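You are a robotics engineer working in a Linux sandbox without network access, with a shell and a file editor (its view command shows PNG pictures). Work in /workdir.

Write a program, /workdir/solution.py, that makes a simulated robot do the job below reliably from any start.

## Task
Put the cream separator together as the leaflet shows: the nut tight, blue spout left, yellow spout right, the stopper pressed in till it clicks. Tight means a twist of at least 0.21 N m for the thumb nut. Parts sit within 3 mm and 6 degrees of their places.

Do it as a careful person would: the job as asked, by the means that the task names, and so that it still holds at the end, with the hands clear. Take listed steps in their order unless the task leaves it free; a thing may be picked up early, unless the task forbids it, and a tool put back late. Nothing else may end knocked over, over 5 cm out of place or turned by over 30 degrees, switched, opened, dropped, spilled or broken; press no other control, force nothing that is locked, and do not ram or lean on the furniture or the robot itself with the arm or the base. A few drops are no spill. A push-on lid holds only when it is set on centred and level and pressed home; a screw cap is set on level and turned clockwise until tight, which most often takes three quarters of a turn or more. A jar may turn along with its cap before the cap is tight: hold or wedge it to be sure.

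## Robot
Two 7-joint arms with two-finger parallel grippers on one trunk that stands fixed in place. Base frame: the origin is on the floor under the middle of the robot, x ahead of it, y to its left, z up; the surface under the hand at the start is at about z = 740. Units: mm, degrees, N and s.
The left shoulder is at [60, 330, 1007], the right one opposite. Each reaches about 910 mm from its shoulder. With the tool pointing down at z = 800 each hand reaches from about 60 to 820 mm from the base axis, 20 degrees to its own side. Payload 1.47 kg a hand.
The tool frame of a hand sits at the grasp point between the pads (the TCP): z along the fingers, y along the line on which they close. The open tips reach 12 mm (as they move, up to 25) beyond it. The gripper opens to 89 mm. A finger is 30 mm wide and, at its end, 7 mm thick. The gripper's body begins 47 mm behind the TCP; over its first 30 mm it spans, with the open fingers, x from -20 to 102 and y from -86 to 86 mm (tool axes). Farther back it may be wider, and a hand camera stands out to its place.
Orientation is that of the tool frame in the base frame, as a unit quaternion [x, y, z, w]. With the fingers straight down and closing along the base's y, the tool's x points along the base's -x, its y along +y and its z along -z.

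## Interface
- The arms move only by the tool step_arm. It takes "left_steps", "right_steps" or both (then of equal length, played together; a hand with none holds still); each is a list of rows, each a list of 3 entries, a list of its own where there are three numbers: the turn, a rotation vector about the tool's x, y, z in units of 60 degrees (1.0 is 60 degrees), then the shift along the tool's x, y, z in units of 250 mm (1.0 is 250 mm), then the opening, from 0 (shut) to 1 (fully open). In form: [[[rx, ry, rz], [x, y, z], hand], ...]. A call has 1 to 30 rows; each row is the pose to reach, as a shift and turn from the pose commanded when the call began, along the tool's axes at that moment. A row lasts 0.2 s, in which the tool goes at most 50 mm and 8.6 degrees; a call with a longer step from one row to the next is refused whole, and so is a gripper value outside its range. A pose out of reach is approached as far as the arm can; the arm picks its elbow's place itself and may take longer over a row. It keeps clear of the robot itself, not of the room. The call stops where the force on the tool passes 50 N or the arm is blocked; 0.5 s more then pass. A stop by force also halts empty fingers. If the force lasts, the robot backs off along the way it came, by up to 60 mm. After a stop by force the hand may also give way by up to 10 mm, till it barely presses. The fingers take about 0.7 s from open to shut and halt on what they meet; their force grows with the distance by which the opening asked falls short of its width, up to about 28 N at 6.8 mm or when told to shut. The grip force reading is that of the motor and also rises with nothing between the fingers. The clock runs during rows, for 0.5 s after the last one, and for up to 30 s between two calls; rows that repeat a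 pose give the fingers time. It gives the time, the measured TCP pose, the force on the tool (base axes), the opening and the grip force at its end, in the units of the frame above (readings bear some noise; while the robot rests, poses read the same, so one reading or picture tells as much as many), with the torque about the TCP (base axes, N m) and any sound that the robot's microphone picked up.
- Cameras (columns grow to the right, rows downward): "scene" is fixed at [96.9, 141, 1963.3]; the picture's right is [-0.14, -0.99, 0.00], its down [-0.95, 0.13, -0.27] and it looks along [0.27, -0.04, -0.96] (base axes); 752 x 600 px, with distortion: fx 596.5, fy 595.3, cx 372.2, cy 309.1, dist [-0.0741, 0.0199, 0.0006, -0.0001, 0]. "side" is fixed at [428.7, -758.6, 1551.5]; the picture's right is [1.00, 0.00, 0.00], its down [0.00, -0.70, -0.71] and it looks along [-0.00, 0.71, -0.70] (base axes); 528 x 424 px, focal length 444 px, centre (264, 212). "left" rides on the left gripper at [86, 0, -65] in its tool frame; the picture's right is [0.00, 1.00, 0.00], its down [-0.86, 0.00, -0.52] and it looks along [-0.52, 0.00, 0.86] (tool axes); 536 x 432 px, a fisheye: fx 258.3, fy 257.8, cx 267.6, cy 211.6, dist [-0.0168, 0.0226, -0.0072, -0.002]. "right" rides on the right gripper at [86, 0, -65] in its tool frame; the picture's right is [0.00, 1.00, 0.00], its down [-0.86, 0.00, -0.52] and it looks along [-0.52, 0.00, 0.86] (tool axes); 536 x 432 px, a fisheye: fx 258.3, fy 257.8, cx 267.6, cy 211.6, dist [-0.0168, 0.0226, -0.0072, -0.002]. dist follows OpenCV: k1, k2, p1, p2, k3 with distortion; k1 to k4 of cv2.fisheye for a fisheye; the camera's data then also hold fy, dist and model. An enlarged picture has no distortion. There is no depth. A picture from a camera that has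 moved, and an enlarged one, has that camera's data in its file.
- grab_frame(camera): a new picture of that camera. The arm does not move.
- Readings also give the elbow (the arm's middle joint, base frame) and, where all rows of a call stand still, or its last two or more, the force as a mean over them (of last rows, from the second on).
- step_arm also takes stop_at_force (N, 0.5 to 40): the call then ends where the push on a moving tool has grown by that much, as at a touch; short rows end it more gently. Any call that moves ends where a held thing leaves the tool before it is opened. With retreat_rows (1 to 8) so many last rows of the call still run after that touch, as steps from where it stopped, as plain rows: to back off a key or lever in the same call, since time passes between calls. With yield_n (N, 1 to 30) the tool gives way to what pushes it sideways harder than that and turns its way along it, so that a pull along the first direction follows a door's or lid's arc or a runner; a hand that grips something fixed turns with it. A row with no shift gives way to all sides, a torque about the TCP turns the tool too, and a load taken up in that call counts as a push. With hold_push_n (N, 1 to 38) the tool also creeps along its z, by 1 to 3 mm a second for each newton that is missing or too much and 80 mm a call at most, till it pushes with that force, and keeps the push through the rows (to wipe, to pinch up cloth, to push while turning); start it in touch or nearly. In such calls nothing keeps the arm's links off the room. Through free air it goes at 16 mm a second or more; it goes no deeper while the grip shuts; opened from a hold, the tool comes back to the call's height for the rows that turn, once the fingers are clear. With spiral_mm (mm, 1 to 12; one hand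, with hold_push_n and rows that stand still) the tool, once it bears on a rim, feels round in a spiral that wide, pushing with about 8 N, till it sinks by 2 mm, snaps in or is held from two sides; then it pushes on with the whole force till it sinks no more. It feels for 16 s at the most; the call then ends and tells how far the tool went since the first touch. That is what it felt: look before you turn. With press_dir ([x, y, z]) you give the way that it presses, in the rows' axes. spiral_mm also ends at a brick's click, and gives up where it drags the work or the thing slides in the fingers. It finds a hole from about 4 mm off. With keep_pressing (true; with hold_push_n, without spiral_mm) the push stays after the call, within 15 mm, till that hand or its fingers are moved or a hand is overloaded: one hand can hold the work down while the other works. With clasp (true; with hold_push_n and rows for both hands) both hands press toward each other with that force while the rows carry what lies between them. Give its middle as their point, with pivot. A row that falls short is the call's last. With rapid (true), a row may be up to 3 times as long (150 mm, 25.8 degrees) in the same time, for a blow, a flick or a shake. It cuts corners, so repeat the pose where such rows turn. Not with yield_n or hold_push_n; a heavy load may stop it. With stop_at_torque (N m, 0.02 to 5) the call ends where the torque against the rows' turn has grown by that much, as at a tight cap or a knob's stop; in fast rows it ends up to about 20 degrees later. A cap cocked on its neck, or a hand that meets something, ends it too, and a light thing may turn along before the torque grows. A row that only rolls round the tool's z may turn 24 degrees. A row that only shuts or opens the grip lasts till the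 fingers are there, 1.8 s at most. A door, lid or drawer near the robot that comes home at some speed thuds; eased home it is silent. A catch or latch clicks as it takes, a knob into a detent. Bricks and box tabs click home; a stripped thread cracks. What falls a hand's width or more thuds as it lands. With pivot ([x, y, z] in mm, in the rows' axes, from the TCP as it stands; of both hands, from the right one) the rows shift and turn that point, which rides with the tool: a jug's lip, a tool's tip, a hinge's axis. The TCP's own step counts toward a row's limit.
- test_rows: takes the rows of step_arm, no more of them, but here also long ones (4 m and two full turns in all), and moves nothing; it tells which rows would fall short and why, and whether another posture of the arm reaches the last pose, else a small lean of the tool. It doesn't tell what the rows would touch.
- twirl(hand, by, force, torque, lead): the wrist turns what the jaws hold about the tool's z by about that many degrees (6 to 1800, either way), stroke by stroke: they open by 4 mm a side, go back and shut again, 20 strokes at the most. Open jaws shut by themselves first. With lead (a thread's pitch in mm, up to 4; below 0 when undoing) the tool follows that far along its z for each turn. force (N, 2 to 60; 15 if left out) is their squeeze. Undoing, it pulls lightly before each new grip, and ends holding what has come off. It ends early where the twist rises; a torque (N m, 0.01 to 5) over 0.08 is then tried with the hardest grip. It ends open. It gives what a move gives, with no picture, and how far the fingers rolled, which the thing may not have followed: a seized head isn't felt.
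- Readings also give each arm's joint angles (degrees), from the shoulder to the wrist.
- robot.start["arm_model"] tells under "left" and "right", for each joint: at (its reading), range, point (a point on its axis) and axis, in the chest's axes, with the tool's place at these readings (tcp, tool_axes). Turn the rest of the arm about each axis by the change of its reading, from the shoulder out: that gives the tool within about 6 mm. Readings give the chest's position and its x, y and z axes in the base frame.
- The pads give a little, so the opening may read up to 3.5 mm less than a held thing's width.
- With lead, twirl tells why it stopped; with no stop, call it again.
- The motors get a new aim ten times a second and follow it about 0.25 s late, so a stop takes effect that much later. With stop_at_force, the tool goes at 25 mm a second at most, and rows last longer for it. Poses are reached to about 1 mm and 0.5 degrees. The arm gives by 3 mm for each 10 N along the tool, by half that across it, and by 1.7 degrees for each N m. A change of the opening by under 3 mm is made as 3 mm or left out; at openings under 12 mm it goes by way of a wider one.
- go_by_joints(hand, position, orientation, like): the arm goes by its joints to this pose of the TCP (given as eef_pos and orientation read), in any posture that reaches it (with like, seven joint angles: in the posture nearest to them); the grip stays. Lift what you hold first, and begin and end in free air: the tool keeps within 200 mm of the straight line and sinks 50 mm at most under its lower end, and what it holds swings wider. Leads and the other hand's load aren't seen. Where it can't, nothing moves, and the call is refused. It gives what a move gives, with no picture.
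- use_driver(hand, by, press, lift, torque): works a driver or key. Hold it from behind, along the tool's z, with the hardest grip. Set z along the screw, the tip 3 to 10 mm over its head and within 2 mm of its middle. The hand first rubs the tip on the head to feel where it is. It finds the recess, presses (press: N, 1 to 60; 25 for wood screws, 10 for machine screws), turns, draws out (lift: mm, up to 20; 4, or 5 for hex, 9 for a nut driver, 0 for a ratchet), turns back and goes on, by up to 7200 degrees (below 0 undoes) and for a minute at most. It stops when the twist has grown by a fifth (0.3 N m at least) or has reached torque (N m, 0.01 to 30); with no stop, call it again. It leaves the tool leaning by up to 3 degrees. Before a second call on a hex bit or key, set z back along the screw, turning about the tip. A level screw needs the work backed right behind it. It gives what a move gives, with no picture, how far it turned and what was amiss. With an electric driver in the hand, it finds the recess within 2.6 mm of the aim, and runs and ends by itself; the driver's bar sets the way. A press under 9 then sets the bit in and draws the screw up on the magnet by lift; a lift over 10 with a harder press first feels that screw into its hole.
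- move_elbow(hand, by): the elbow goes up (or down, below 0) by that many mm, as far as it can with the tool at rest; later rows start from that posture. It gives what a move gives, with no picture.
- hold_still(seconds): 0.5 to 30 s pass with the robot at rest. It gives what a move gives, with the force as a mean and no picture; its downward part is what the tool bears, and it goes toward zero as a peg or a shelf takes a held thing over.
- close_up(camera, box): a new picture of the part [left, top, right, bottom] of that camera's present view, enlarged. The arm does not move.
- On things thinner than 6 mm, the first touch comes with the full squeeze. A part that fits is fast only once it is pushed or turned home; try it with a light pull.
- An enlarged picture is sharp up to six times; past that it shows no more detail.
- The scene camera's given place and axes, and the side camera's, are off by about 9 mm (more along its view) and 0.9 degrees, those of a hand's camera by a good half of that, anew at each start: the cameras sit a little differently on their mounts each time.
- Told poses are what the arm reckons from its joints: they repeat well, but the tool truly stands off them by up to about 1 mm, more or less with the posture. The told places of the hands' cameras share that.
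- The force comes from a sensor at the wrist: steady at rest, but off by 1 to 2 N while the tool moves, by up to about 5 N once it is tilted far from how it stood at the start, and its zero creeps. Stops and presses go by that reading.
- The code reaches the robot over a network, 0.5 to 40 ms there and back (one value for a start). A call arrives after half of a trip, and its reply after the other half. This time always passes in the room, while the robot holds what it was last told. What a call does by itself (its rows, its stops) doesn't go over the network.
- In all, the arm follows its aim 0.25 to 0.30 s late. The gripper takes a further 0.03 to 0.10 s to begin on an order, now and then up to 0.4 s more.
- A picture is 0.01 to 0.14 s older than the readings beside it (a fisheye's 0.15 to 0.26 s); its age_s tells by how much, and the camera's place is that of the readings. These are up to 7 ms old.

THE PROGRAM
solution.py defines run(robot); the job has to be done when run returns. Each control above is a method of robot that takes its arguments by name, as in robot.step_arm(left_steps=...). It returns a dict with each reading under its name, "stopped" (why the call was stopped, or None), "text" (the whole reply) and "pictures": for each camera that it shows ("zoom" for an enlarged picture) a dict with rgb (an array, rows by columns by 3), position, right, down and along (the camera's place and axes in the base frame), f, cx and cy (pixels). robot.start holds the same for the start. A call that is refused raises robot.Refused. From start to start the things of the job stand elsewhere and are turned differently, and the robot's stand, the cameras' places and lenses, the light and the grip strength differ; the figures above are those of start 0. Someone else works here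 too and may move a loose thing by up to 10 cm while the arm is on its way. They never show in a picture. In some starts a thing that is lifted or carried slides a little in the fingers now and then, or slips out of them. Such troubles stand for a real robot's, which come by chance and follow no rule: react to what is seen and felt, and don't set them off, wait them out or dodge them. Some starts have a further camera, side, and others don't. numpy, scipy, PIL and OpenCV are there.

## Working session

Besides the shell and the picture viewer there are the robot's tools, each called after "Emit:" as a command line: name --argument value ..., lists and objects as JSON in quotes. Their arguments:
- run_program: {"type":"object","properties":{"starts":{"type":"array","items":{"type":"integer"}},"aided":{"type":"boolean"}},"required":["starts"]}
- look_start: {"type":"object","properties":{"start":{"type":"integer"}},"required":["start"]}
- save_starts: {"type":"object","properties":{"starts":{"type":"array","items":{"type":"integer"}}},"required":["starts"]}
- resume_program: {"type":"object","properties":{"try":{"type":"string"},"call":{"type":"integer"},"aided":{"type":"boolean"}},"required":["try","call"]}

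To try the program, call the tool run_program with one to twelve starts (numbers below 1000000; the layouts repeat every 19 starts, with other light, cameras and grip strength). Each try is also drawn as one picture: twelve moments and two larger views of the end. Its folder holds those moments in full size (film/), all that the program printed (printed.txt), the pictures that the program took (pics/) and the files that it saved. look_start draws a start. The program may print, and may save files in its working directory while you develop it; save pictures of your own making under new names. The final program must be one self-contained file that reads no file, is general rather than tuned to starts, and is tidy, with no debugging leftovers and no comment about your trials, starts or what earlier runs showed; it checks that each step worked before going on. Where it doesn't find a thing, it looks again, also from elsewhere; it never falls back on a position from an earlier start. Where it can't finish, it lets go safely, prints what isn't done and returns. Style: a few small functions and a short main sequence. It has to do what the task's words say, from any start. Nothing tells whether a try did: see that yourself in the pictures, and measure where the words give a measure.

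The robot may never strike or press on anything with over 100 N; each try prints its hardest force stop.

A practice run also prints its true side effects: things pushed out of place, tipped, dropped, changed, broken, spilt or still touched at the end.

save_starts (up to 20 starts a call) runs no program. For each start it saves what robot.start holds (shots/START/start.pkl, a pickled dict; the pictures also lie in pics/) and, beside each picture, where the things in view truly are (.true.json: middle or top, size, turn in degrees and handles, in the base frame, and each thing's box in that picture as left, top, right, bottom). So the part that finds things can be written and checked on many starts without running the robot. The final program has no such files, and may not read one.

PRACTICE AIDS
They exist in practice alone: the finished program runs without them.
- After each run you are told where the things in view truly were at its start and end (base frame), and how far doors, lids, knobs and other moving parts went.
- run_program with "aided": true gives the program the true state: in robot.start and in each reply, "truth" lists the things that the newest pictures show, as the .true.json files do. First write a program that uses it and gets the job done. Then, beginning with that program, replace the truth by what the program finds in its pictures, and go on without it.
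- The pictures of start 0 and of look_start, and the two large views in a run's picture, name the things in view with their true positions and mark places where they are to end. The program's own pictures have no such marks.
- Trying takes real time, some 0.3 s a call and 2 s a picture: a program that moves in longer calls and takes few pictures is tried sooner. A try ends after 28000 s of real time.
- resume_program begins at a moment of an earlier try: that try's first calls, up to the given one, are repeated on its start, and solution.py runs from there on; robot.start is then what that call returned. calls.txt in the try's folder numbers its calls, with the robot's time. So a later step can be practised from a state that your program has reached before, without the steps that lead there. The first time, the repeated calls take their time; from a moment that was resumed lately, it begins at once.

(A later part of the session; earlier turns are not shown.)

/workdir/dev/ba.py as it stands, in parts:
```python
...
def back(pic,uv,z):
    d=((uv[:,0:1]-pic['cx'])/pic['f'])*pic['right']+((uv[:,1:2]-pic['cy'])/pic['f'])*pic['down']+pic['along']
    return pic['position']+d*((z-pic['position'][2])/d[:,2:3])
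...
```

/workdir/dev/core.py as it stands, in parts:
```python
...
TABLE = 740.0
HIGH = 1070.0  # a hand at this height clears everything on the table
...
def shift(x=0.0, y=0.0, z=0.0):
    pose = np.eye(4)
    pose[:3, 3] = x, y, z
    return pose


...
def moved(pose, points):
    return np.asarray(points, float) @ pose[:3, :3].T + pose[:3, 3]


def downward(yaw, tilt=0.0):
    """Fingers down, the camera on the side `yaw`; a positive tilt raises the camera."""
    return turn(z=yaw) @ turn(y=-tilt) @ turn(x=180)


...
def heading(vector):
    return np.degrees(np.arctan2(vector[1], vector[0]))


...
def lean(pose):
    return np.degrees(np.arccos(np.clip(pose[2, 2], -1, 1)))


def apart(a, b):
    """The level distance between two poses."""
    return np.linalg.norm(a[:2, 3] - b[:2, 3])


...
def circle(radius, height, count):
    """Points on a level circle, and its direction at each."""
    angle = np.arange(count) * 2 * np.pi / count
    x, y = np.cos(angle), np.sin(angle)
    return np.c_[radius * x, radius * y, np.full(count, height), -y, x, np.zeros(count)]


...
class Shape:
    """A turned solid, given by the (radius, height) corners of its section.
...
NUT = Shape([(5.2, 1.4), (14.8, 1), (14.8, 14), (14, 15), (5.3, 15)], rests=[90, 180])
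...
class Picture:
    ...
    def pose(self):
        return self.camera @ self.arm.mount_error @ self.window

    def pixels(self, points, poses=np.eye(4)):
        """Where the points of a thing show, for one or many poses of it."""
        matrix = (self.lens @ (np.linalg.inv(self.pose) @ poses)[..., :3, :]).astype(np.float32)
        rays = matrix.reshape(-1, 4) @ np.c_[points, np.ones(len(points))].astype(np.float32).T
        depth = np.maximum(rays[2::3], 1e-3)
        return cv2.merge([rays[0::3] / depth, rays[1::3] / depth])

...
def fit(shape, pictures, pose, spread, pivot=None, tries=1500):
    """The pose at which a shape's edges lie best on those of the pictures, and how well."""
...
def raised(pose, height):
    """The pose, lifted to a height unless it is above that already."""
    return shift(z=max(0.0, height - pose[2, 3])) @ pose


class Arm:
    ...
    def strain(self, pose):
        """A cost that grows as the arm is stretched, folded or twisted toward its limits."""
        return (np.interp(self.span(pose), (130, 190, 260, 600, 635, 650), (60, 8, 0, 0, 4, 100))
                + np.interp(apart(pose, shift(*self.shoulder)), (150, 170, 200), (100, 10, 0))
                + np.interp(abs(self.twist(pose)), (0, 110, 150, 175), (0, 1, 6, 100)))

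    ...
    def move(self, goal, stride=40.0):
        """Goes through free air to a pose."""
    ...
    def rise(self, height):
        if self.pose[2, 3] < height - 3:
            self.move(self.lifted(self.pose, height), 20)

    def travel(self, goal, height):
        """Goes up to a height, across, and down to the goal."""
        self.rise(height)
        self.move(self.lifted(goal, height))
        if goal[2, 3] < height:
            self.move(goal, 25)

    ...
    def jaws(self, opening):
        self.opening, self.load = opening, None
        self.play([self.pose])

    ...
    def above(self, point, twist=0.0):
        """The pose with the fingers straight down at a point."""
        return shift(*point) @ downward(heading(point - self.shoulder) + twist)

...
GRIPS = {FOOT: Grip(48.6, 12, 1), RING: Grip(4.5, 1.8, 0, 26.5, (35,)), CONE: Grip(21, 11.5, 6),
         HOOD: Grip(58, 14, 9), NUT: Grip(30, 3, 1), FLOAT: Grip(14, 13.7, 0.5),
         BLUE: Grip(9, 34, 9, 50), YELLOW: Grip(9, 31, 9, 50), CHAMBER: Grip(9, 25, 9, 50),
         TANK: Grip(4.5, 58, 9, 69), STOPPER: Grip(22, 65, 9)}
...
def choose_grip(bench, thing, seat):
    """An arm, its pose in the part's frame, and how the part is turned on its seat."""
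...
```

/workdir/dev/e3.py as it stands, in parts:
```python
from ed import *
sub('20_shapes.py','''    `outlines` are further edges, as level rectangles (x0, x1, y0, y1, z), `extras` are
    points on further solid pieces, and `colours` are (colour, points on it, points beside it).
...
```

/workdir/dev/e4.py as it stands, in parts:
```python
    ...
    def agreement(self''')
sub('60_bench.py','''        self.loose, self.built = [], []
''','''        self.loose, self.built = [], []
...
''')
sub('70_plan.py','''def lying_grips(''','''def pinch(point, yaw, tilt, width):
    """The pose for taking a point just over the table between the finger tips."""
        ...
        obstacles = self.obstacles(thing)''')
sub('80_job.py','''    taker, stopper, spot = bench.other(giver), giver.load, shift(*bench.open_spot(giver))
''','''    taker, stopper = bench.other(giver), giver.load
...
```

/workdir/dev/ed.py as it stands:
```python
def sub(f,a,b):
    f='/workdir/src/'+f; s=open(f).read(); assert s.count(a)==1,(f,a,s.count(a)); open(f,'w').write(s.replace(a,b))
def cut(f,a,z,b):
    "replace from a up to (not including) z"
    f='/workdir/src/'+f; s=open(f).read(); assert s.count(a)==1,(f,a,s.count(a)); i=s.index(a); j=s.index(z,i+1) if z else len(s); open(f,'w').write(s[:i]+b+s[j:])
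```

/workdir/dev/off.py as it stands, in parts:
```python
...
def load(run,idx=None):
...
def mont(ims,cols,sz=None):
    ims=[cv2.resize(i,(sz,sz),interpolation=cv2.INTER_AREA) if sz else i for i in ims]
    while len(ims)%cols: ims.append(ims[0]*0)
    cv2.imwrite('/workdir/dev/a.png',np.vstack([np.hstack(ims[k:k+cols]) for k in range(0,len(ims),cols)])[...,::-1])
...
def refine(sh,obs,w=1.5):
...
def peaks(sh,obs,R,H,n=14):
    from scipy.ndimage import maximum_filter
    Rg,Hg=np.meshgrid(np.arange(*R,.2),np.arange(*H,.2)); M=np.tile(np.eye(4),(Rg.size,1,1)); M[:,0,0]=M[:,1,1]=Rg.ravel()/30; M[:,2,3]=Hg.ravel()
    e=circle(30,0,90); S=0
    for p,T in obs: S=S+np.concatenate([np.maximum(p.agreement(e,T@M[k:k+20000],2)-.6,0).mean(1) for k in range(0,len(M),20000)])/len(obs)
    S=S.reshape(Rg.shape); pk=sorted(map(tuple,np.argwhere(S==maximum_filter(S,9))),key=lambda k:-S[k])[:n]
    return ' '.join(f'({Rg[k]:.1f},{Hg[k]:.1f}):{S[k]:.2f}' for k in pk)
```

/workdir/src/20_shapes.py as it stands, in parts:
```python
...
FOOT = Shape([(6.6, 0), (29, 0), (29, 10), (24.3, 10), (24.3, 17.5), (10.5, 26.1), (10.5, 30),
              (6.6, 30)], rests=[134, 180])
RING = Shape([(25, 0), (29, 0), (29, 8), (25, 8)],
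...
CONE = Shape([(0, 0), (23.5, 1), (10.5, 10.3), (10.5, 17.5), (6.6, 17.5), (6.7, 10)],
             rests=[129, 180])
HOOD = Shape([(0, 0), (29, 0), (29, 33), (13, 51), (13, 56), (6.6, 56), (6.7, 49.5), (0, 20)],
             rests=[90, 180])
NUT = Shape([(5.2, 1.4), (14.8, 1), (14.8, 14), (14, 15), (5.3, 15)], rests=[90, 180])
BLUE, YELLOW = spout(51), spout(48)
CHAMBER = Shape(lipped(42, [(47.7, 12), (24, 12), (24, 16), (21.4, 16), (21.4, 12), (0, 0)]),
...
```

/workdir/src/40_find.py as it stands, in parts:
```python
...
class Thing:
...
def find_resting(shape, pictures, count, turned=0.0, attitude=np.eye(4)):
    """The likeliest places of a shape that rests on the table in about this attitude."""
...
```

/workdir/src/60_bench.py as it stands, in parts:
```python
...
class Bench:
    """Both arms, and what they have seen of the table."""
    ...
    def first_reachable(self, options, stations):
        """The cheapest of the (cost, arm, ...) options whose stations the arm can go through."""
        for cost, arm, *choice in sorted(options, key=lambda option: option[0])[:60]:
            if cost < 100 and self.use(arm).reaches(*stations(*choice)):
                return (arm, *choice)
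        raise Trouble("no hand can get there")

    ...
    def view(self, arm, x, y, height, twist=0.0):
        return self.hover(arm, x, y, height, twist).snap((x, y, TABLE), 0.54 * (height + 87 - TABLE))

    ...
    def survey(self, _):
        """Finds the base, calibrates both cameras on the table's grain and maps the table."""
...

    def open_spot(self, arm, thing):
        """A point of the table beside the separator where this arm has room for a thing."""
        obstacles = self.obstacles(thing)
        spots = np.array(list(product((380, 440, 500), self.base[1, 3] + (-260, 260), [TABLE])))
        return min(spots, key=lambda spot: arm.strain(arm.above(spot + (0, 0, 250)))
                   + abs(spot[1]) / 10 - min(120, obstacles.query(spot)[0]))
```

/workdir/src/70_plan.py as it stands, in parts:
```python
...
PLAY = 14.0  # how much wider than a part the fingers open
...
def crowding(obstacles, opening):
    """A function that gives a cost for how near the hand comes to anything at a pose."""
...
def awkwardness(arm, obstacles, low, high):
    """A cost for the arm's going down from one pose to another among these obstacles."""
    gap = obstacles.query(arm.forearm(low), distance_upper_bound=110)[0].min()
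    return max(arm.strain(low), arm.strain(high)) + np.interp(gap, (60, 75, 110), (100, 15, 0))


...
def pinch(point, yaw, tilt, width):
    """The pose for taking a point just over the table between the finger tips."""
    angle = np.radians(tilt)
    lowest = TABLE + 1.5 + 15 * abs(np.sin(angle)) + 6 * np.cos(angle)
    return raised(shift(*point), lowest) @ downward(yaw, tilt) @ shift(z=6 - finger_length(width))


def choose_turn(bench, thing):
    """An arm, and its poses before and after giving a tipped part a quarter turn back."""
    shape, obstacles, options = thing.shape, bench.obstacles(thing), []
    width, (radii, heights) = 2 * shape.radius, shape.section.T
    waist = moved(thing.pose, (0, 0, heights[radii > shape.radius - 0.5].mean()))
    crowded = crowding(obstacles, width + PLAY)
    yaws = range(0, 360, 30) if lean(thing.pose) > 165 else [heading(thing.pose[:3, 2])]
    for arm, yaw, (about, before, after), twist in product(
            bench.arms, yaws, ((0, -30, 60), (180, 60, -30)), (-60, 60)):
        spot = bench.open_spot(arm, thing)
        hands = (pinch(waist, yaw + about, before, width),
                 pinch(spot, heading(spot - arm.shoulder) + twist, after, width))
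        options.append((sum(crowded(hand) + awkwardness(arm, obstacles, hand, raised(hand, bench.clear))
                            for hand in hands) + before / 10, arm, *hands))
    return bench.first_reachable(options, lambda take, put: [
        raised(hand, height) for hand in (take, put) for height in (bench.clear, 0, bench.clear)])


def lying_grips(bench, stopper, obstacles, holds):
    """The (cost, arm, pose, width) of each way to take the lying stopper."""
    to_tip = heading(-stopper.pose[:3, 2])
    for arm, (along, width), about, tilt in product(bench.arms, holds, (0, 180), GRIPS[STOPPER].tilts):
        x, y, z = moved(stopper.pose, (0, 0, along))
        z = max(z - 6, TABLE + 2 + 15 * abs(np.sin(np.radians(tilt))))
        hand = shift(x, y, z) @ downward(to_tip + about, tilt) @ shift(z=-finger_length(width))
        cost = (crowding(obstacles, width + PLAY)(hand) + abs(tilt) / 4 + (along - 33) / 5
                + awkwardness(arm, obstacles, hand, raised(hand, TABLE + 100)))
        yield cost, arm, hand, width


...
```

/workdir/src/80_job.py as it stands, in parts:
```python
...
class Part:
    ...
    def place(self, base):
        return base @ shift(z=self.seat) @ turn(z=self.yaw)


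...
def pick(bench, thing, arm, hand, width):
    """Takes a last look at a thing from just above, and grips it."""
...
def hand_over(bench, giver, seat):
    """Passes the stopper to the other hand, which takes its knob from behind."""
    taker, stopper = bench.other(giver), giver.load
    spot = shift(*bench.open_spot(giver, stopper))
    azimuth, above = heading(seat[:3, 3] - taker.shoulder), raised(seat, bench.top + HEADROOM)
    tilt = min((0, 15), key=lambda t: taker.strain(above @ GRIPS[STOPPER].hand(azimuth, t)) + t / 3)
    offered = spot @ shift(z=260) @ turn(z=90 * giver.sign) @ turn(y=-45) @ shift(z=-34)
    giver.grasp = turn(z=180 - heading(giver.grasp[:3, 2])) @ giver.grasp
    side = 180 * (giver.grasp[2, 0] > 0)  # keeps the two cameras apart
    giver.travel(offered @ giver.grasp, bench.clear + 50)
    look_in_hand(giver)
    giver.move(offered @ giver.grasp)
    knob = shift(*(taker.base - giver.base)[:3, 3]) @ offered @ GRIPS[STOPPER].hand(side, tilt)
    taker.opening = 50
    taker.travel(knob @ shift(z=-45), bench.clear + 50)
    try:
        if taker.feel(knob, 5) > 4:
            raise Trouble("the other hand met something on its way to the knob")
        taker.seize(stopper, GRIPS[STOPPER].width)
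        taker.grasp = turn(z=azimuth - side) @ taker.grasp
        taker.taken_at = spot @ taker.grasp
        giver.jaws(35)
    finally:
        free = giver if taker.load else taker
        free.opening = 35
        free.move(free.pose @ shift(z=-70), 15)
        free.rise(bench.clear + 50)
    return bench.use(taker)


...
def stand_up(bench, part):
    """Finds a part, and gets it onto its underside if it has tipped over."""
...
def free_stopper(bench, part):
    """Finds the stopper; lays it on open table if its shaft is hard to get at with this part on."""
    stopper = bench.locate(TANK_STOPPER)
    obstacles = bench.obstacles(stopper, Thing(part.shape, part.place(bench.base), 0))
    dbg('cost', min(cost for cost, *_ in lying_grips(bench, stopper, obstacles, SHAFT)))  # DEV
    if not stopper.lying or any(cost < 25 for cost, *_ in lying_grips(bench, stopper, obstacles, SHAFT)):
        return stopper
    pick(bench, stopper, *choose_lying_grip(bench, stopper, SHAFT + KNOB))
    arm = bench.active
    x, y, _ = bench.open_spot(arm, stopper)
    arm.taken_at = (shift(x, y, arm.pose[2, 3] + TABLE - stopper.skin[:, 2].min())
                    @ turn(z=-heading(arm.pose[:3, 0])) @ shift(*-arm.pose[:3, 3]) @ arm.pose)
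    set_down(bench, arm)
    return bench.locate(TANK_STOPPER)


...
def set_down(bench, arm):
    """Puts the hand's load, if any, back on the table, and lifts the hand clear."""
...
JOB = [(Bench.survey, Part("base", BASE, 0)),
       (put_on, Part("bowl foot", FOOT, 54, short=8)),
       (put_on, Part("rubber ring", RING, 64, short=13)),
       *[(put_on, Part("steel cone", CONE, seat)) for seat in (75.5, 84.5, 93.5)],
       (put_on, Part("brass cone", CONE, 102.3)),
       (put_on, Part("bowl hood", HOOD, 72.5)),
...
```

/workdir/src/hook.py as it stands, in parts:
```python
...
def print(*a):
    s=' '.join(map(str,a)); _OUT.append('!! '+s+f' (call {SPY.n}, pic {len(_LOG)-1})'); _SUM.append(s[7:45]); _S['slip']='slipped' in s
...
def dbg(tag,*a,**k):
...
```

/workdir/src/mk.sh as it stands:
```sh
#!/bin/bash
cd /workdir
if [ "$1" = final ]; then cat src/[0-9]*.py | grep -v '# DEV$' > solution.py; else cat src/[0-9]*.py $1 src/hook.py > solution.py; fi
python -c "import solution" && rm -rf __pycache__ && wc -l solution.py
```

```bash
cd /workdir && cat dev/off.py dev/sm.py && ls runs | tail -12 && grep -A14 'tip bowl hood' runs/022*/dbg.txt | cut -c1-170 | sed 's/^runs.//' | head -50
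```

```text
import sys,glob,pickle,time,types
src=''.join(open(f).read() for f in sorted(glob.glob('/workdir/src/[0-9]*.py')))
open('/workdir/dev/core.py','w').write(src)
from core import *
np.set_printoptions(precision=2,suppress=True,linewidth=190)
class FArm:
    def __init__(s,side):
        s.side=side; s.mount=shift(86,0,-65); s.mount[:3,:3]=np.array([[0,1,0],[-.8554,0,-.518],[-.518,0,.8554]]).T; s.mount_error=np.eye(4)
def load(run,idx=None):
    L=pickle.load(open(glob.glob(f'/workdir/runs/{run}/log.pkl')[0],'rb')); A={s:FArm(s) for s in('left','right')}; P=[]
    for i,l in enumerate(L):
        if l['side'] not in A or (idx is not None and i not in idx): P.append(None); continue
        a=A[l['side']]; d=dict(l['pic']); a.mount=l.get('mount',a.mount); a.heard_snap=False; a.load=None; l.get('rd',{}).update(stopped=None)
        if 'rd' in l:
            d['rgb']=np.ascontiguousarray(cv2.imdecode(d['rgb'],1)[...,::-1]); Arm.read(a,l['rd'])
        else: a.pose=shift(*l['p']); a.pose[:3,:3]=l['R']; a.width=l['w']
        p=Picture(d,a); p.truth=l['truth']; p.tag=l['tag']; p.hand=a.pose; p.w=a.width; p.fits=l.get('fits',[]); P.append(p)
    for l in L:
        for k,v in l.get('cal',{}).items(): setattr(A[l['side']],k,v)
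    return A,P
def draw(p,items,k=1):
    im=cv2.resize(p.rgb,None,fx=k,fy=k,interpolation=cv2.INTER_CUBIC)
    for sh,T in items:
        e=sh.edges(moved(np.linalg.inv(T),p.pose[:3,3])) if isinstance(sh,Shape) else sh
        for u,v in (p.pixels(e[:,:3],T)[0]+.5)*k:
            if 0<=u<im.shape[1]-1 and 0<=v<im.shape[0]-1: im[int(v-.5):int(v+1.5),int(u-.5):int(u+1.5)]=(0,255,0)
    return im
def mont(ims,cols,sz=None):
    ims=[cv2.resize(i,(sz,sz),interpolation=cv2.INTER_AREA) if sz else i for i in ims]
    while len(ims)%cols: ims.append(ims[0]*0)
    cv2.imwrite('/workdir/dev/a.png',np.vstack([np.hstack(ims[k:k+cols]) for k in range(0,len(ims),cols)])[...,::-1])
SH={'bowl foot':FOOT,'rubber ring':RING,'steel cone':CONE,'brass cone':CONE,'bowl hood':HOOD,'thumb nut':NUT,'blue spout':BLUE,'yellow spout':YELLOW,'float chamber':CHAMBER,'milk float':FLOAT,'milk tank':TANK,'tank stopper':STOPPER,'tap block':BLOCK}
def tpose(t):
    return shift(*t['centre'][:2],t['foot_top_z'][0])@turn(z=t['yaw'])@shift(-32.2 if 'spout' in t['name'] else 0)
def refine(sh,obs,w=1.5):
    "per corner: best (r,h) and strength"
    out=[]
    for r,h in sh.section:
        if r==0: continue
        D=np.array(list(product(np.arange(-w,w+.01,.1),repeat=2))); S=np.zeros(len(D)); n=0
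        for p,T in obs:
            e=sh.edges(moved(np.linalg.inv(T),p.pose[:3,3])); e=e[(abs(np.hypot(e[:,0],e[:,1])-r)<1e-3)&(abs(e[:,2]-h)<1e-3)]
            if len(e)<4: continue
            M=np.tile(np.eye(4),(len(D),1,1)); M[:,0,0]=M[:,1,1]=1+D[:,0]/r; M[:,2,3]=D[:,1]
            S+=p.agreement(e,T@M,2).sum(1); n+=len(e)
        if n: k=S.argmax(); out.append(f'({r:g},{h:g}){S[len(D)//2]/n:.1f}>({r+D[k,0]:.1f},{h+D[k,1]:.1f}){S[k]/n:.1f}')
    return ' '.join(out)
def peaks(sh,obs,R,H,n=14):
    from scipy.ndimage import maximum_filter
    Rg,Hg=np.meshgrid(np.arange(*R,.2),np.arange(*H,.2)); M=np.tile(np.eye(4),(Rg.size,1,1)); M[:,0,0]=M[:,1,1]=Rg.ravel()/30; M[:,2,3]=Hg.ravel()
    e=circle(30,0,90); S=0
    for p,T in obs: S=S+np.concatenate([np.maximum(p.agreement(e,T@M[k:k+20000],2)-.6,0).mean(1) for k in range(0,len(M),20000)])/len(obs)
    S=S.reshape(Rg.shape); pk=sorted(map(tuple,np.argwhere(S==maximum_filter(S,9))),key=lambda k:-S[k])[:n]
    return ' '.join(f'({Rg[k]:.1f},{Hg[k]:.1f}):{S[k]:.2f}' for k in pk)
"compact summary of dbg files: only unusual lines"
import sys,glob,re
for f in sorted(glob.glob(f'/workdir/runs/{sys.argv[1]}/dbg.txt')):
    s=int(re.search(r'start(\d+)',f)[1]); print('#',s,'L',s%19); head=None; prev=''
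    for l in open(f).read().splitlines():
        if l[:8]==prev[:8]=='  test: ' or ('short:' in l and 'short:' in prev): continue
        if l.startswith('=='): head=re.sub(r' t \d+ cpu.*|put_on ','',l); prev=''; continue
        odd=not re.match(r'.*sank and bears|survey| (fingers|spiral|plan|confirm|hover|held|lower|inspect|twirl|press \d|cost)|.*snap None|!! The sep',l)
        m=re.search(r'err\[(.*?)\] lean(\d+)/(\d+)',l)
        if m:
            e=list(map(float,m[1].split())); k=2 if 'ring' in head else 1
            odd|=max(abs(e[0]),abs(e[1]))>2*k or abs(e[2])>3*k or abs(int(m[2])-int(m[3]))>5*k
        odd|=l.startswith(' inspect') and prev.startswith(' inspect')
        odd|=l.startswith(' spiral') and 'nut' not in head
        odd|=l.startswith(' cost') and float(l.split()[1])>25
        if odd:
            if head and head[0]=='=': print(head); head=' '+head
            if l.startswith(' inspect') and prev.startswith(' inspect') and not podd: print(prev)
            print(l.replace('-0.0','0').replace(' 0.0',' 0')[:170])
        prev=l; podd=odd
019_start47
019_start50
019_start53
020_start37
020_start38
020_start47
020_start53
021_start37
021_start38
022_start42
022_start50
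022_start53
022_start42/dbg.txt:== tip bowl hood call 287 t 482 cpu 255
022_start42/dbg.txt- hover p49 ev41 d[-0.3 -0.8 0.0 0.0 0.0 0.0]
022_start42/dbg.txt- TIPPED ([520.0, 348.0, 767.0], 125)
022_start42/dbg.txt-!!        it is nowhere to be seen (call 356, pic 61)
--
022_start50/dbg.txt:== tip bowl hood call 252 t 429 cpu 257
022_start50/dbg.txt- hover p45 ev38 d[-0.3 0.2 0.0 0.0 0.0 0.0] err[-0.2 0.1 0.0] lean0/0
022_start50/dbg.txt- TIPPED 
022_start50/dbg.txt- confirm p59 ev40 d[-0.0 0.2 0.0 0.0 -0.0 2.2]
022_start50/dbg.txt-  test: right hand would fall short: row 4, 5, 6, 7, 9 (row 4: the arm would meet the other arm; short by 30.0 mm and 7.0 degrees; another postur
022_start50/dbg.txt- turn right [485.7 170.1 792.7] -99 150 [366.8 210.0 765.1] -81 120
022_start50/dbg.txt- hover p60 ev31 d[0.6 0.4 -0.0 0.0 0.0 1.5]
022_start50/dbg.txt- confirm p73 ev33 d[0.8 0.6 1.4 -1.1 -3.2 0.2] err[0.1 0.2 0.4] lean87/87
022_start50/dbg.txt-!!        no hand can get there (call 398, pic 73)
--
022_start53/dbg.txt:== tip bowl hood call 148 t 234 cpu 70
022_start53/dbg.txt- hover p21 ev34 d[0.0 -0.2 0.0 0.0 0.0 0.0] err[0.5 -0.1 0.0] lean0/0
022_start53/dbg.txt- TIPPED ([381.0, 197.0, 767.0], 125)
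022_start53/dbg.txt-!!        it is nowhere to be seen (call 215, pic 33)
```

```bash
cd /workdir/dev && cat > e1.py <<'EOF'
from ed import *
sub('20_shapes.py','rests=[134, 180]','rests=[138, 180]')
sub('20_shapes.py','             rests=[90, 180])\nNUT','             rests=[87, 125, 180])\nNUT')
cut('60_bench.py','    def open_spot(',None,'''    def open_spots(self, arm, thing, aside=(-260, 260)):
        """Points of the table beside the separator where this arm has room, the best first."""
        obstacles = self.obstacles(thing)
        spots = np.array(list(product((380, 440, 500), self.base[1, 3] + aside, [TABLE])))
        return sorted(spots, key=lambda spot: arm.strain(arm.above(spot + (0, 0, 250)))
                      + abs(spot[1]) / 10 - min(120, obstacles.query(spot)[0]))


''')
sub('80_job.py','bench.open_spot(giver, stopper)','bench.open_spots(giver, stopper)[0]')
sub('80_job.py','bench.open_spot(arm, stopper)','bench.open_spots(arm, stopper)[0]')
EOF
python e1.py; cd ..; python - <<'EOF'
import json,glob,numpy as np
# relative positions of all loose things over layouts
import cv2
im=np.full((700,1400,3),255,np.uint8)
for f in sorted(glob.glob('shots/*/pics/*scene.true.json'))[:40]:
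    T=json.load(open(f)); T=T if isinstance(T,list) else T.get('things',T)
    b=[t for t in T if 'base' in t['name'] or 'separator' in t['name']]
    if f.endswith(sorted(glob.glob('shots/*/pics/*scene.true.json'))[0]): print([(t['name'],t.get('centre'),t.get('size')) for t in T])
EOF
```

```text
[('bowl foot', [315.0, 180.0, 755.0], [58.0, 58.0, 30.0]), ('rubber ring', [369.0, 333.0, 744.0], [58.0, 58.0, 8.0]), ('steel cone', [432.0, 590.0, 749.0], [47.0, 47.0, 18.0]), ('steel cone', [719.0, 162.0, 749.0], [47.0, 47.0, 18.0]), ('steel cone', [404.0, 441.0, 749.0], [47.0, 47.0, 18.0]), ('brass cone', [467.0, 362.0, 749.0], [47.0, 47.0, 18.0]), ('bowl hood', [256.0, 294.0, 768.0], [58.0, 58.0, 56.0]), ('blue spout', [334.0, -35.0, 765.0], [173.0, 109.0, 51.0]), ('yellow spout', [488.0, -131.0, 764.0], [173.0, 109.0, 48.0]), ('float chamber', [405.0, -345.0, 761.0], [109.0, 109.0, 42.0]), ('milk float', [272.0, 439.0, 751.0], [40.0, 40.0, 22.0]), ('milk tank', [651.0, -259.0, 777.0], [141.0, 141.0, 75.0]), ('thumb nut', [420.0, 211.0, 747.0], [30.0, 30.0, 15.0]), ('tank stopper', [684.0, 109.0, 750.0], [22.0, 22.0, 83.0]), ('tap block', [570.0, 360.0, 751.0], [60.0, 60.0, 22.0])]
```

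View /workdir/start0/pics/000_scene.png

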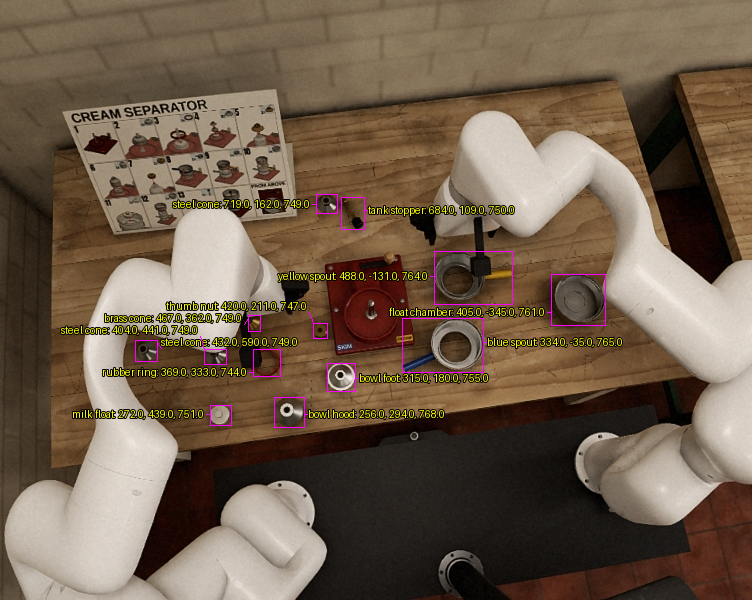

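```bash
cd /workdir/dev && cat > e1.py <<'EOF'
from ed import *
cut('60_bench.py','    def open_spots(',None,'''    def open_spots(self, arm, thing, asides=(260,)):
        """Points of the table beside the separator where this arm has room, the best first."""
        obstacles, (x, y) = self.obstacles(thing), self.base[:2, 3]
        spots = [np.array([max(ahead, x - 160), y + side * aside, TABLE])
                 for ahead, aside, side in product((380, 440, 500), asides, (-1, 1))]
        return sorted(spots, key=lambda spot: arm.strain(arm.above(spot + (0, 0, 250)))
                      + abs(spot[1]) / 10 - min(120, obstacles.query(spot)[0]))


''')
cut('70_plan.py','def choose_turn(','def lying_grips','''def choose_turn(bench, thing):
    """An arm, and its poses before and after giving a tipped part about a quarter turn back."""
    shape, obstacles, options = thing.shape, bench.obstacles(thing), []
    width, (radii, heights) = 2 * shape.radius, shape.section.T
    waist = moved(thing.pose, (0, 0, heights[radii > shape.radius - 0.5].mean()))
    crowded, around = crowding(obstacles, width + PLAY), range(0, 360, 30)

    def cost(hand):
        return crowded(hand) + awkwardness(arm, obstacles, hand, raised(hand, bench.clear))

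    for arm, (before, after) in product(bench.arms, ((-30, 60), (60, -30), (-12, 60), (42, -30))):
        spots = bench.open_spots(arm, thing, (190, 260, 330, 400))[:5]
        spot, facing = min(product(spots, around), key=lambda place: cost(pinch(*place, after, width))
                           + cost(pinch(*place, before, width)) / 4)  # it may need another turn
        put = pinch(spot, facing, after, width)
        for yaw in around if lean(thing.pose) > 165 else [heading(thing.pose[:3, 2])]:
            take = pinch(waist, yaw + 180 * (before > after), before, width)
            options.append((cost(take) + cost(put) + before / 10 - abs(after - before) + 90,
                            arm, take, put))
    return bench.first_reachable(options, lambda take, put: [
        raised(hand, height) for hand in (take, put) for height in (bench.clear, 0, bench.clear)])


''')
EOF
python e1.py; cat > t1.py <<'EOF'
from off import *
obs=[]; ims=[]
for run in sorted(glob.glob('/workdir/runs/019_*')):
    run=run.split('/')[-1]
    L=pickle.load(open(f'/workdir/runs/{run}/log.pkl','rb'))
    idx=[i for i,l in enumerate(L) if 'nut' in l['tag'] and l['tag'].split()[0] in('confirm','hover','held')]
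    if not idx: continue
    A,P=load(run,idx); s=run
    for i in idx:
        p=P[i]; n,T,T0=p.fits[-1]
        t=Thing(NUT,*fit(NUT,[p],T,(1,1,0,0,0,0))); obs.append((p,t.pose)); s+=f' {p.tag[:4]}{t.evidence:.0f}'
        if p.tag[:4] in('hove',):
            u,v=p.pixels([t.middle])[0,0].astype(int); r=int(28*p.lens[0,0]/np.linalg.norm(t.middle-p.pose[:3,3]))
            ims.append(p.rgb[max(0,v-r):v+r,max(0,u-r):u+r])
    print(s)
print(refine(NUT,obs)); print(peaks(NUT,obs,(3,17),(0,17),10))
mont(ims[:8],4,250); pickle.dump(obs,open('nut.pkl','wb'))
EOF
python t1.py
```

```text
019_start33 conf15 hove15 held18
019_start36 conf19 hove21 held19
019_start37 conf15 hove16 held14
019_start39 conf16 hove17 held16
019_start42 conf16 hove19 held16
019_start44 conf15 hove15 held16
019_start47 conf15 hove16 held15
019_start50 conf16 hove16 held17
019_start53 conf13 hove14 held16
(5.2,1.4)1.1>(5.3,1.1)1.1 (14.8,1)0.1>(14.2,2.5)0.3 (14.8,14)0.4>(14.0,15.0)1.2 (14,15)1.2>(14.0,15.0)1.2 (5.3,15)1.9>(5.3,15.0)1.9
(5.4,15.0):1.20 (14.0,15.0):0.69 (5.2,1.4):0.17 (14.8,3.8):0.15 (3.0,10.6):0.12 (3.4,4.6):0.11 (3.8,7.4):0.11 (12.8,8.8):0.11 (11.8,0.0):0.09 (11.4,9.8):0.09
```

View /workdir/dev/a.png

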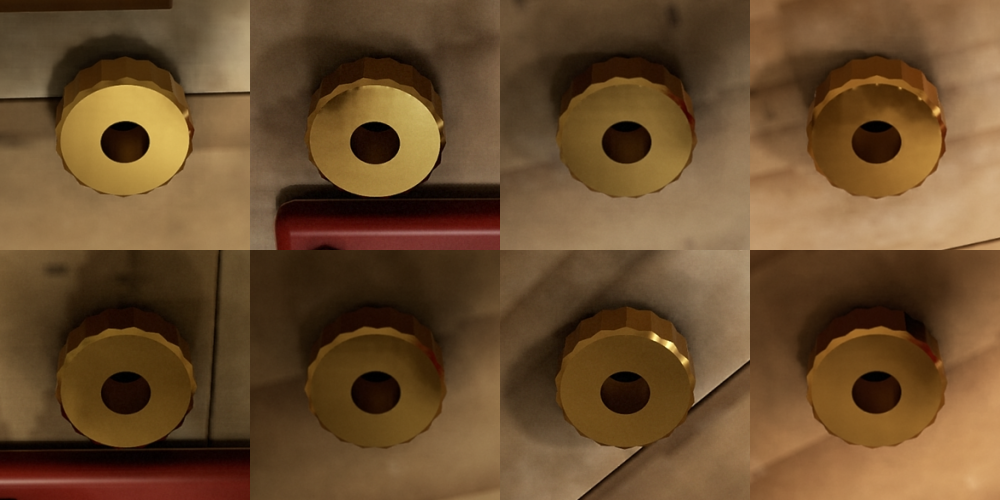

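```bash
cd /workdir/dev && cat > t1.py <<'EOF'
from off import *
import core
col=[("brass", circle(10, 15, 20)[:, :3], circle(24, 8, 20)[:, :3])]
V=[NUT,Shape([(5.3,1.2),(14.8,3.5),(14,15),(5.3,15)]),Shape([(5.3,1.2),(14.8,3.5),(14,15),(5.3,15)],colours=col),Shape([(5.3,1.2),(14.8,2.5),(14,15),(5.3,15)],colours=col),Shape([(5.3,1.2),(11,0),(14.8,3.8),(14,15),(5.3,15)],colours=col)]
R={}
for run in sorted(glob.glob('/workdir/runs/019_*'))+sorted(glob.glob('/workdir/runs/022_*')):
    run=run.split('/')[-1]
    L=pickle.load(open(f'/workdir/runs/{run}/log.pkl','rb'))
    idx=[i for i,l in enumerate(L) if 'nut' in l['tag']]
    if not idx: continue
    A,P=load(run,idx)
    for i in idx:
        p=P[i]; n,T,T0=p.fits[-1]
        ts=[Thing(v,*fit(v,[p],T,(1.5,1.5,0,0,0,0),tries=200)) for v in V]
        R.setdefault(p.tag[:4],[]).append([t.evidence for t in ts]+[apart(t.pose,T) for t in ts[2:]])
for k,v in R.items(): print(k,np.min(v,0)[:5],np.mean(v,0)[:5],np.max(v,0)[5:])
EOF
python t1.py
```

```text
conf [13.14 15.01 20.41 20.44 23.03] [15.85 18.47 22.85 22.86 25.82] [0.88 0.87 0.88]
hove [14.21 13.92 18.14 17.63 20.49] [16.45 16.9  21.19 20.33 23.87] [0.08 0.08 0.07]
held [13.52 17.67 23.16 19.29 25.94] [16.18 20.57 26.05 22.23 29.65] [0.12 0.08 0.07]
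insp [13.72 14.14 19.65 18.77 21.74] [16.64 16.8  22.29 21.31 24.94] [0.1  0.15 0.1 ]
```

```bash
cd /workdir/dev && cat > e1.py <<'EOF'
from ed import *
cut('20_shapes.py','NUT = Shape','BLUE, YELLOW','''NUT = Shape([(5.3, 1.2), (11, 0), (14.8, 3.8), (14, 15), (5.3, 15)], rests=[90, 180],
            colours=[("brass", circle(10, 15, 20)[:, :3], circle(24, 8, 20)[:, :3])])
''')
EOF
python e1.py; cat > t1.py <<'EOF'
from off import *
for run in sorted(glob.glob('/workdir/runs/019_*'))+sorted(glob.glob('/workdir/runs/017_*')):
    run=run.split('/')[-1]
    L=pickle.load(open(f'/workdir/runs/{run}/log.pkl','rb'))
    idx=[i for i,l in enumerate(L[:15]) if l['rd'][l['side']+'_eef_pos'][2]>1050][1:]
    if len(idx)<8: continue
    A,P=load(run,idx); W=[P[i] for i in idx]
    T={tuple(t['centre']):t['name'] for p in W for t in p.truth or []}
    def nm(t):
        c=min(T,key=lambda c:np.hypot(*(t.middle-c)[:2])); d=np.hypot(*(t.middle-c)[:2]); return T[c][:5]+(f'+{d:.0f}' if d>4 else '')
    F=sorted(find_resting(NUT,W,4),key=lambda t:-t.evidence)[:4]
    bc=[c for c in T if T[c]=='brass cone'][0]; nc=[c for c in T if T[c]=='thumb nut'][0]
    print(run[-7:],[f'{nm(t)} {t.evidence:.0f}' for t in F],'cone@cone,nut',[round(Thing(CONE,*fit(CONE,W,shift(*c[:2],TABLE),(5,5,0,0,0,0),tries=200)).evidence) for c in(bc,nc)])
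EOF
python t1.py
```

```text
start33 ['bowl +6 23', 'thumb 23', 'brass+70 6', 'separ+105 6'] cone@cone,nut [23, 6]
start36 ['thumb 21', 'bowl +21 6', 'brass+243 6', 'yello+87 6'] cone@cone,nut [26, 6]
start37 ['thumb 23', 'bowl +17 7', 'bowl +16 6', 'steel+53 6'] cone@cone,nut [22, 6]
start39 ['thumb 23', 'brass+6 8', 'bowl +20 7', 'steel+68 6'] cone@cone,nut [20, 6]
start42 ['thumb 23', 'tank +103 7', 'milk  7', 'milk +130 6'] cone@cone,nut [30, 6]
start44 ['thumb 23', 'thumb+8 7', 'steel+62 7', 'bowl +13 6'] cone@cone,nut [22, 6]
start47 ['thumb 23', 'separ+58 6', 'brass+80 6', 'bowl +12 5'] cone@cone,nut [30, 6]
start50 ['thumb 23', 'thumb 22', 'bowl +13 17', 'separ+89 7'] cone@cone,nut [25, 6]
start53 ['thumb 18', 'tank +65 7', 'separ+95 7', 'milk  6'] cone@cone,nut [18, 6]
start20 ['thumb 26', 'brass 7', 'steel+67 6', 'bowl +10 5'] cone@cone,nut [20, 6]
start21 ['thumb 23', 'bowl +7 17', 'bowl +17 8', 'separ+160 8'] cone@cone,nut [24, 5]
start22 ['thumb 25', 'brass+135 8', 'separ+90 7', 'blue +110 7'] cone@cone,nut [22, 6]
start23 ['thumb 23', 'separ+185 8', 'milk +4 7', 'brass+7 7'] cone@cone,nut [32, 6]
start24 ['thumb 25', 'separ+103 7', 'yello+76 6', 'tank +60 6'] cone@cone,nut [25, 5]
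start26 ['thumb 25', 'bowl +12 13', 'bowl +22 10', 'separ+92 8'] cone@cone,nut [22, 6]
start28 ['thumb 23', 'tank +96 8', 'brass+80 6', 'milk +6 5'] cone@cone,nut [28, 6]
start29 ['thumb 22', 'bowl +7 19', 'bowl +98 8', 'blue +122 8'] cone@cone,nut [24, 7]
start31 ['thumb 24', 'bowl +15 16', 'tank +165 8', 'separ+89 7'] cone@cone,nut [27, 6]
start33 ['thumb 22', 'bowl +5 13', 'brass+70 6', 'separ+105 6'] cone@cone,nut [24, 6]
start34 ['thumb 20', 'milk  7', 'tank +154 7', 'separ+96 7'] cone@cone,nut [15, 7]
start35 ['thumb 25', 'bowl +20 8', 'thumb+40 7', 'milk +5 7'] cone@cone,nut [23, 5]
```

```bash
cd /workdir && cat > dev/tip.py <<'EOF'

# ---- dev harness: tips parts over, then recovers them
def run(robot):
    bench = Bench(robot); bench.survey(0); rnd=np.random.default_rng(int(bench.arms[0].lens['rgb'].sum()))
    parts={p.name:p for a,p in JOB if a is put_on}
    for name in ['brass cone','milk float','thumb nut','bowl hood']:
        part=parts[name]; dbg('step', part, bench, 'tip')
        try:
            thing = next(t for t in bench.loose if t.name==part.name)
            arm, hand, spin = choose_grip(bench, thing, part.place(bench.base))
            pick(bench, thing, arm, hand, GRIPS[part.shape].width)
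            rel=np.degrees(np.arcsin(hand[2,0]))
            opts=[(0,arm,shift(*spot+(0,0,h))@downward(heading(spot-arm.shoulder)+tw,tl),tl) for spot in bench.open_spots(arm,thing,(190,260,330,400))[:6] for tw in [-90,-60,-30,30,60,90] for tl,h in ((115,190),(100,130),(88,100))]
            obs=bench.obstacles(thing); cr=crowding(obs,30); opts=[(cr(o[2])+min(30,awkwardness(arm,obs,o[2],o[2]))+rnd.uniform(0,20)+(115-o[3])/2,*o[1:3]) for o in opts]
            _,goal=bench.first_reachable(opts,lambda p:[raised(arm.pose,950),raised(p,950),p])
            spot=goal[:3,3]; arm.travel(goal,950); arm.jaws(min(89,arm.width+25)); arm.move(arm.pose@shift(z=-35),15); arm.rise(950); robot.hold_still(seconds=2)
            arm.opening=89; bench.view(arm,*spot[:2],HIGH)
            dbg('TIPPED',*[(t['centre'],t['tilt']) for t in robot.truth if t['name']==name])
            t=stand_up(bench,part)
            dbg('END',*[(t['centre'],t['tilt']) for t in robot.truth if t['name']==name])
        except (Trouble,StopIteration) as e:
            print('       '+str(e)); arm=bench.active
            with suppress(Trouble): set_down(bench,arm)
EOF
src/mk.sh dev/tip.py
```

```text
1429 solution.py
```

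Emit:
run_program --starts '[42,50,37,44]' --aided true

```text
start 42: the program ran to its end; ended at 1022 s after 532 calls; force stops 0; side effects: none; picture: runs/023_start42/film.png
truly, at the start (base frame, mm): bowl foot middle [324.0, 217.0, 755.0], turned 19.0 degrees; rubber ring middle [409.0, 416.0, 744.0], turned 74.0 degrees; steel cone middle [570.0, 343.0, 749.0], turned 54.0 degrees; steel cone middle [545.0, 221.0, 749.0], turned -97.0 degrees; steel cone middle [451.0, 149.0, 749.0], turned 95.0 degrees; brass cone middle [320.0, -150.0, 749.0], turned 8.0 degrees; bowl hood middle [432.0, 64.0, 768.0], turned -153.0 degrees; blue spout middle [368.0, -297.0, 765.0], turned -93.0 degrees; yellow spout middle [526.0, -236.0, 764.0], turned 107.0 degrees; float chamber middle [443.0, -553.0, 761.0], turned -4.0 degrees; milk float middle [659.0, -3.0, 751.0], turned -158.0 degrees; milk tank middle [758.0, -425.0, 777.0], turned 15.0 degrees; thumb nut middle [540.0, 57.0, 747.0], turned 53.0 degrees; tank stopper middle [668.0, 101.0, 750.0], turned 70.0 degrees; tap block middle [620.0, 210.0, 751.0], turned -90.0 degrees
truly, at the end (base frame, mm): 
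it does not stand up | stopped in row 4 (right hand): the arm | it is nowhere to be seen | base [480 -49] elbow 622 932 real 1411

start 50: the program ran to its end; ended at 496 s after 292 calls; force stops 0; side effects: none; picture: runs/023_start50/film.png
truly, at the start (base frame, mm): bowl foot middle [287.0, 63.0, 755.0], turned -28.0 degrees; rubber ring middle [365.0, 403.0, 744.0], turned 91.0 degrees; steel cone middle [376.0, 271.0, 749.0], turned -148.0 degrees; steel cone middle [311.0, -33.0, 749.0], turned 160.0 degrees; steel cone middle [538.0, 305.0, 749.0], turned 168.0 degrees; brass cone middle [530.0, 86.0, 749.0], turned 103.0 degrees; bowl hood middle [269.0, 428.0, 768.0], turned -42.0 degrees; blue spout middle [303.0, -250.0, 765.0], turned -85.0 degrees; yellow spout middle [483.0, -294.0, 764.0], turned 173.0 degrees; float chamber middle [337.0, -453.0, 761.0], turned -159.0 degrees; milk float middle [299.0, 193.0, 751.0], turned 8.0 degrees; milk tank middle [691.0, -374.0, 777.0], turned 137.0 degrees; thumb nut middle [458.0, 121.0, 747.0], turned 37.0 degrees; tank stopper middle [652.0, 205.0, 750.0], turned -122.0 degrees; tap block middle [570.0, 210.0, 751.0], turned -90.0 degrees
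truly, at the end (base frame, mm): bowl foot middle [287.0, 63.0, 755.0], turned -28.0 degrees; rubber ring middle [365.0, 403.0, 744.0], turned 91.0 degrees; steel cone middle [376.0, 271.0, 749.0], turned -148.0 degrees; steel cone middle [311.0, -33.0, 749.0], turned 160.0 degrees; steel cone middle [538.0, 305.0, 749.0], turned 168.0 degrees; brass cone middle [698.0, 152.0, 749.0], turned 130.0 degrees; bowl hood middle [458.0, 323.0, 768.0], turned -123.0 degrees; blue spout middle [303.0, -250.0, 765.0], turned -85.0 degrees; yellow spout middle [483.0, -294.0, 764.0], turned 173.0 degrees; float chamber middle [337.0, -453.0, 761.0], turned -159.0 degrees; milk float middle [355.0, 99.0, 751.0], turned 47.0 degrees; milk tank middle [691.0, -374.0, 777.0], turned 137.0 degrees; thumb nut middle [426.0, 101.0, 747.0], turned 4.0 degrees; tank stopper middle [652.0, 205.0, 750.0], turned -122.0 degrees; tap block middle [570.0, 210.0, 751.0], turned -90.0 degrees
 | base [430 -50] elbow 613 936 real 681

start 37: the program ran to its end; ended at 799 s after 429 calls; force stops 0; side effects: none; picture: runs/023_start37/film.png
truly, at the start (base frame, mm): bowl foot middle [428.0, 88.0, 755.0], turned 156.0 degrees; rubber ring middle [403.0, 223.0, 744.0], turned 47.0 degrees; steel cone middle [711.0, 67.0, 749.0], turned -163.0 degrees; steel cone middle [695.0, 396.0, 749.0], turned 13.0 degrees; steel cone middle [452.0, 444.0, 749.0], turned 50.0 degrees; brass cone middle [517.0, 361.0, 749.0], turned 178.0 degrees; bowl hood middle [552.0, 474.0, 768.0], turned -115.0 degrees; blue spout middle [429.0, -240.0, 765.0], turned -94.0 degrees; yellow spout middle [715.0, -217.0, 764.0], turned 71.0 degrees; float chamber middle [412.0, -422.0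, 761.0], turned -100.0 degrees; milk float middle [514.0, 222.0, 751.0], turned -48.0 degrees; milk tank middle [594.0, -455.0, 777.0], turned -147.0 degrees; thumb nut middle [555.0, 145.0, 747.0], turned 85.0 degrees; tank stopper middle [717.0, 178.0, 750.0], turned 79.0 degrees; tap block middle [670.0, 260.0, 751.0], turned -90.0 degrees
truly, at the end (base frame, mm): bowl foot middle [428.0, 88.0, 755.0], turned 156.0 degrees; rubber ring middle [403.0, 223.0, 744.0], turned 47.0 degrees; steel cone middle [711.0, 67.0, 749.0], turned -163.0 degrees; steel cone middle [695.0, 396.0, 749.0], turned 13.0 degrees; steel cone middle [452.0, 444.0, 749.0], turned 50.0 degrees; brass cone middle [471.0, 291.0, 749.0], turned -179.0 degrees; bowl hood middle [408.0, -207.0, 767.0], turned -21.0 degrees; blue spout middle [421.0, -237.0, 765.0], turned -62.0 degrees; yellow spout middle [715.0, -217.0, 764.0], turned 71.0 degrees; float chamber middle [412.0, -422.0, 761.0], turned -100.0 degrees; milk float middle [381.0, 404.0, 751.0], turned -1.0 degrees; milk tank middle [594.0, -455.0, 777.0], turned -147.0 degrees; thumb nut middle [375.0, 322.0, 747.0], turned -88.0 degrees; tank stopper middle [717.0, 178.0, 750.0], turned 79.0 degrees; tap block middle [670.0, 260.0, 751.0], turned -90.0 degrees
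the fingers shut to 0.0 mm and not to  | it is no longer where it was | base [530 -0] elbow 627 975 real 1179

start 44: the program ran to its end; ended at 588 s after 326 calls; force stops 0; side effects: none; picture: runs/023_start44/film.png
truly, at the start (base frame, mm): bowl foot middle [525.0, 201.0, 755.0], turned -36.0 degrees; rubber ring middle [256.0, 435.0, 744.0], turned -52.0 degrees; steel cone middle [603.0, 79.0, 749.0], turned 43.0 degrees; steel cone middle [274.0, 44.0, 749.0], turned 75.0 degrees; steel cone middle [336.0, 284.0, 749.0], turned -167.0 degrees; brass cone middle [632.0, 362.0, 749.0], turned 108.0 degrees; bowl hood middle [489.0, 448.0, 768.0], turned -162.0 degrees; blue spout middle [324.0, -148.0, 765.0], turned -84.0 degrees; yellow spout middle [524.0, -116.0, 764.0], turned -67.0 degrees; float chamber middle [303.0, -364.0, 761.0], turned -166.0 degrees; milk float middle [337.0, 441.0, 751.0], turned 7.0 degrees; milk tank middle [534.0, -416.0, 777.0], turned 82.0 degrees; thumb nut middle [445.0, 214.0, 747.0], turned -76.0 degrees; tank stopper middle [634.0, 139.0, 750.0], turned -120.0 degrees
truly, at the end (base frame, mm): bowl foot middle [525.0, 201.0, 755.0], turned -36.0 degrees; rubber ring middle [256.0, 435.0, 744.0], turned -52.0 degrees; steel cone middle [603.0, 79.0, 749.0], turned 43.0 degrees; steel cone middle [274.0, 44.0, 749.0], turned 75.0 degrees; steel cone middle [336.0, 284.0, 749.0], turned -167.0 degrees; brass cone middle [497.0, 394.0, 754.0], turned -129.0 degrees; bowl hood middle [477.0, 291.0, 768.0], turned 106.0 degrees; blue spout middle [324.0, -148.0, 765.0], turned -84.0 degrees; yellow spout middle [524.0, -116.0, 764.0], turned -67.0 degrees; float chamber middle [303.0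, -364.0, 761.0], turned -166.0 degrees; milk float middle [429.0, 503.0, 751.0], turned 77.0 degrees; milk tank middle [534.0, -416.0, 777.0], turned 82.0 degrees; thumb nut middle [391.0, 420.0, 747.0], turned -20.0 degrees; tank stopper middle [634.0, 139.0, 750.0], turned -120.0 degrees; tap block middle [624.0, 210.0, 751.0], turned -91.0 degrees
no hand can get there | base [430 50] elbow 627 952 real 866
```

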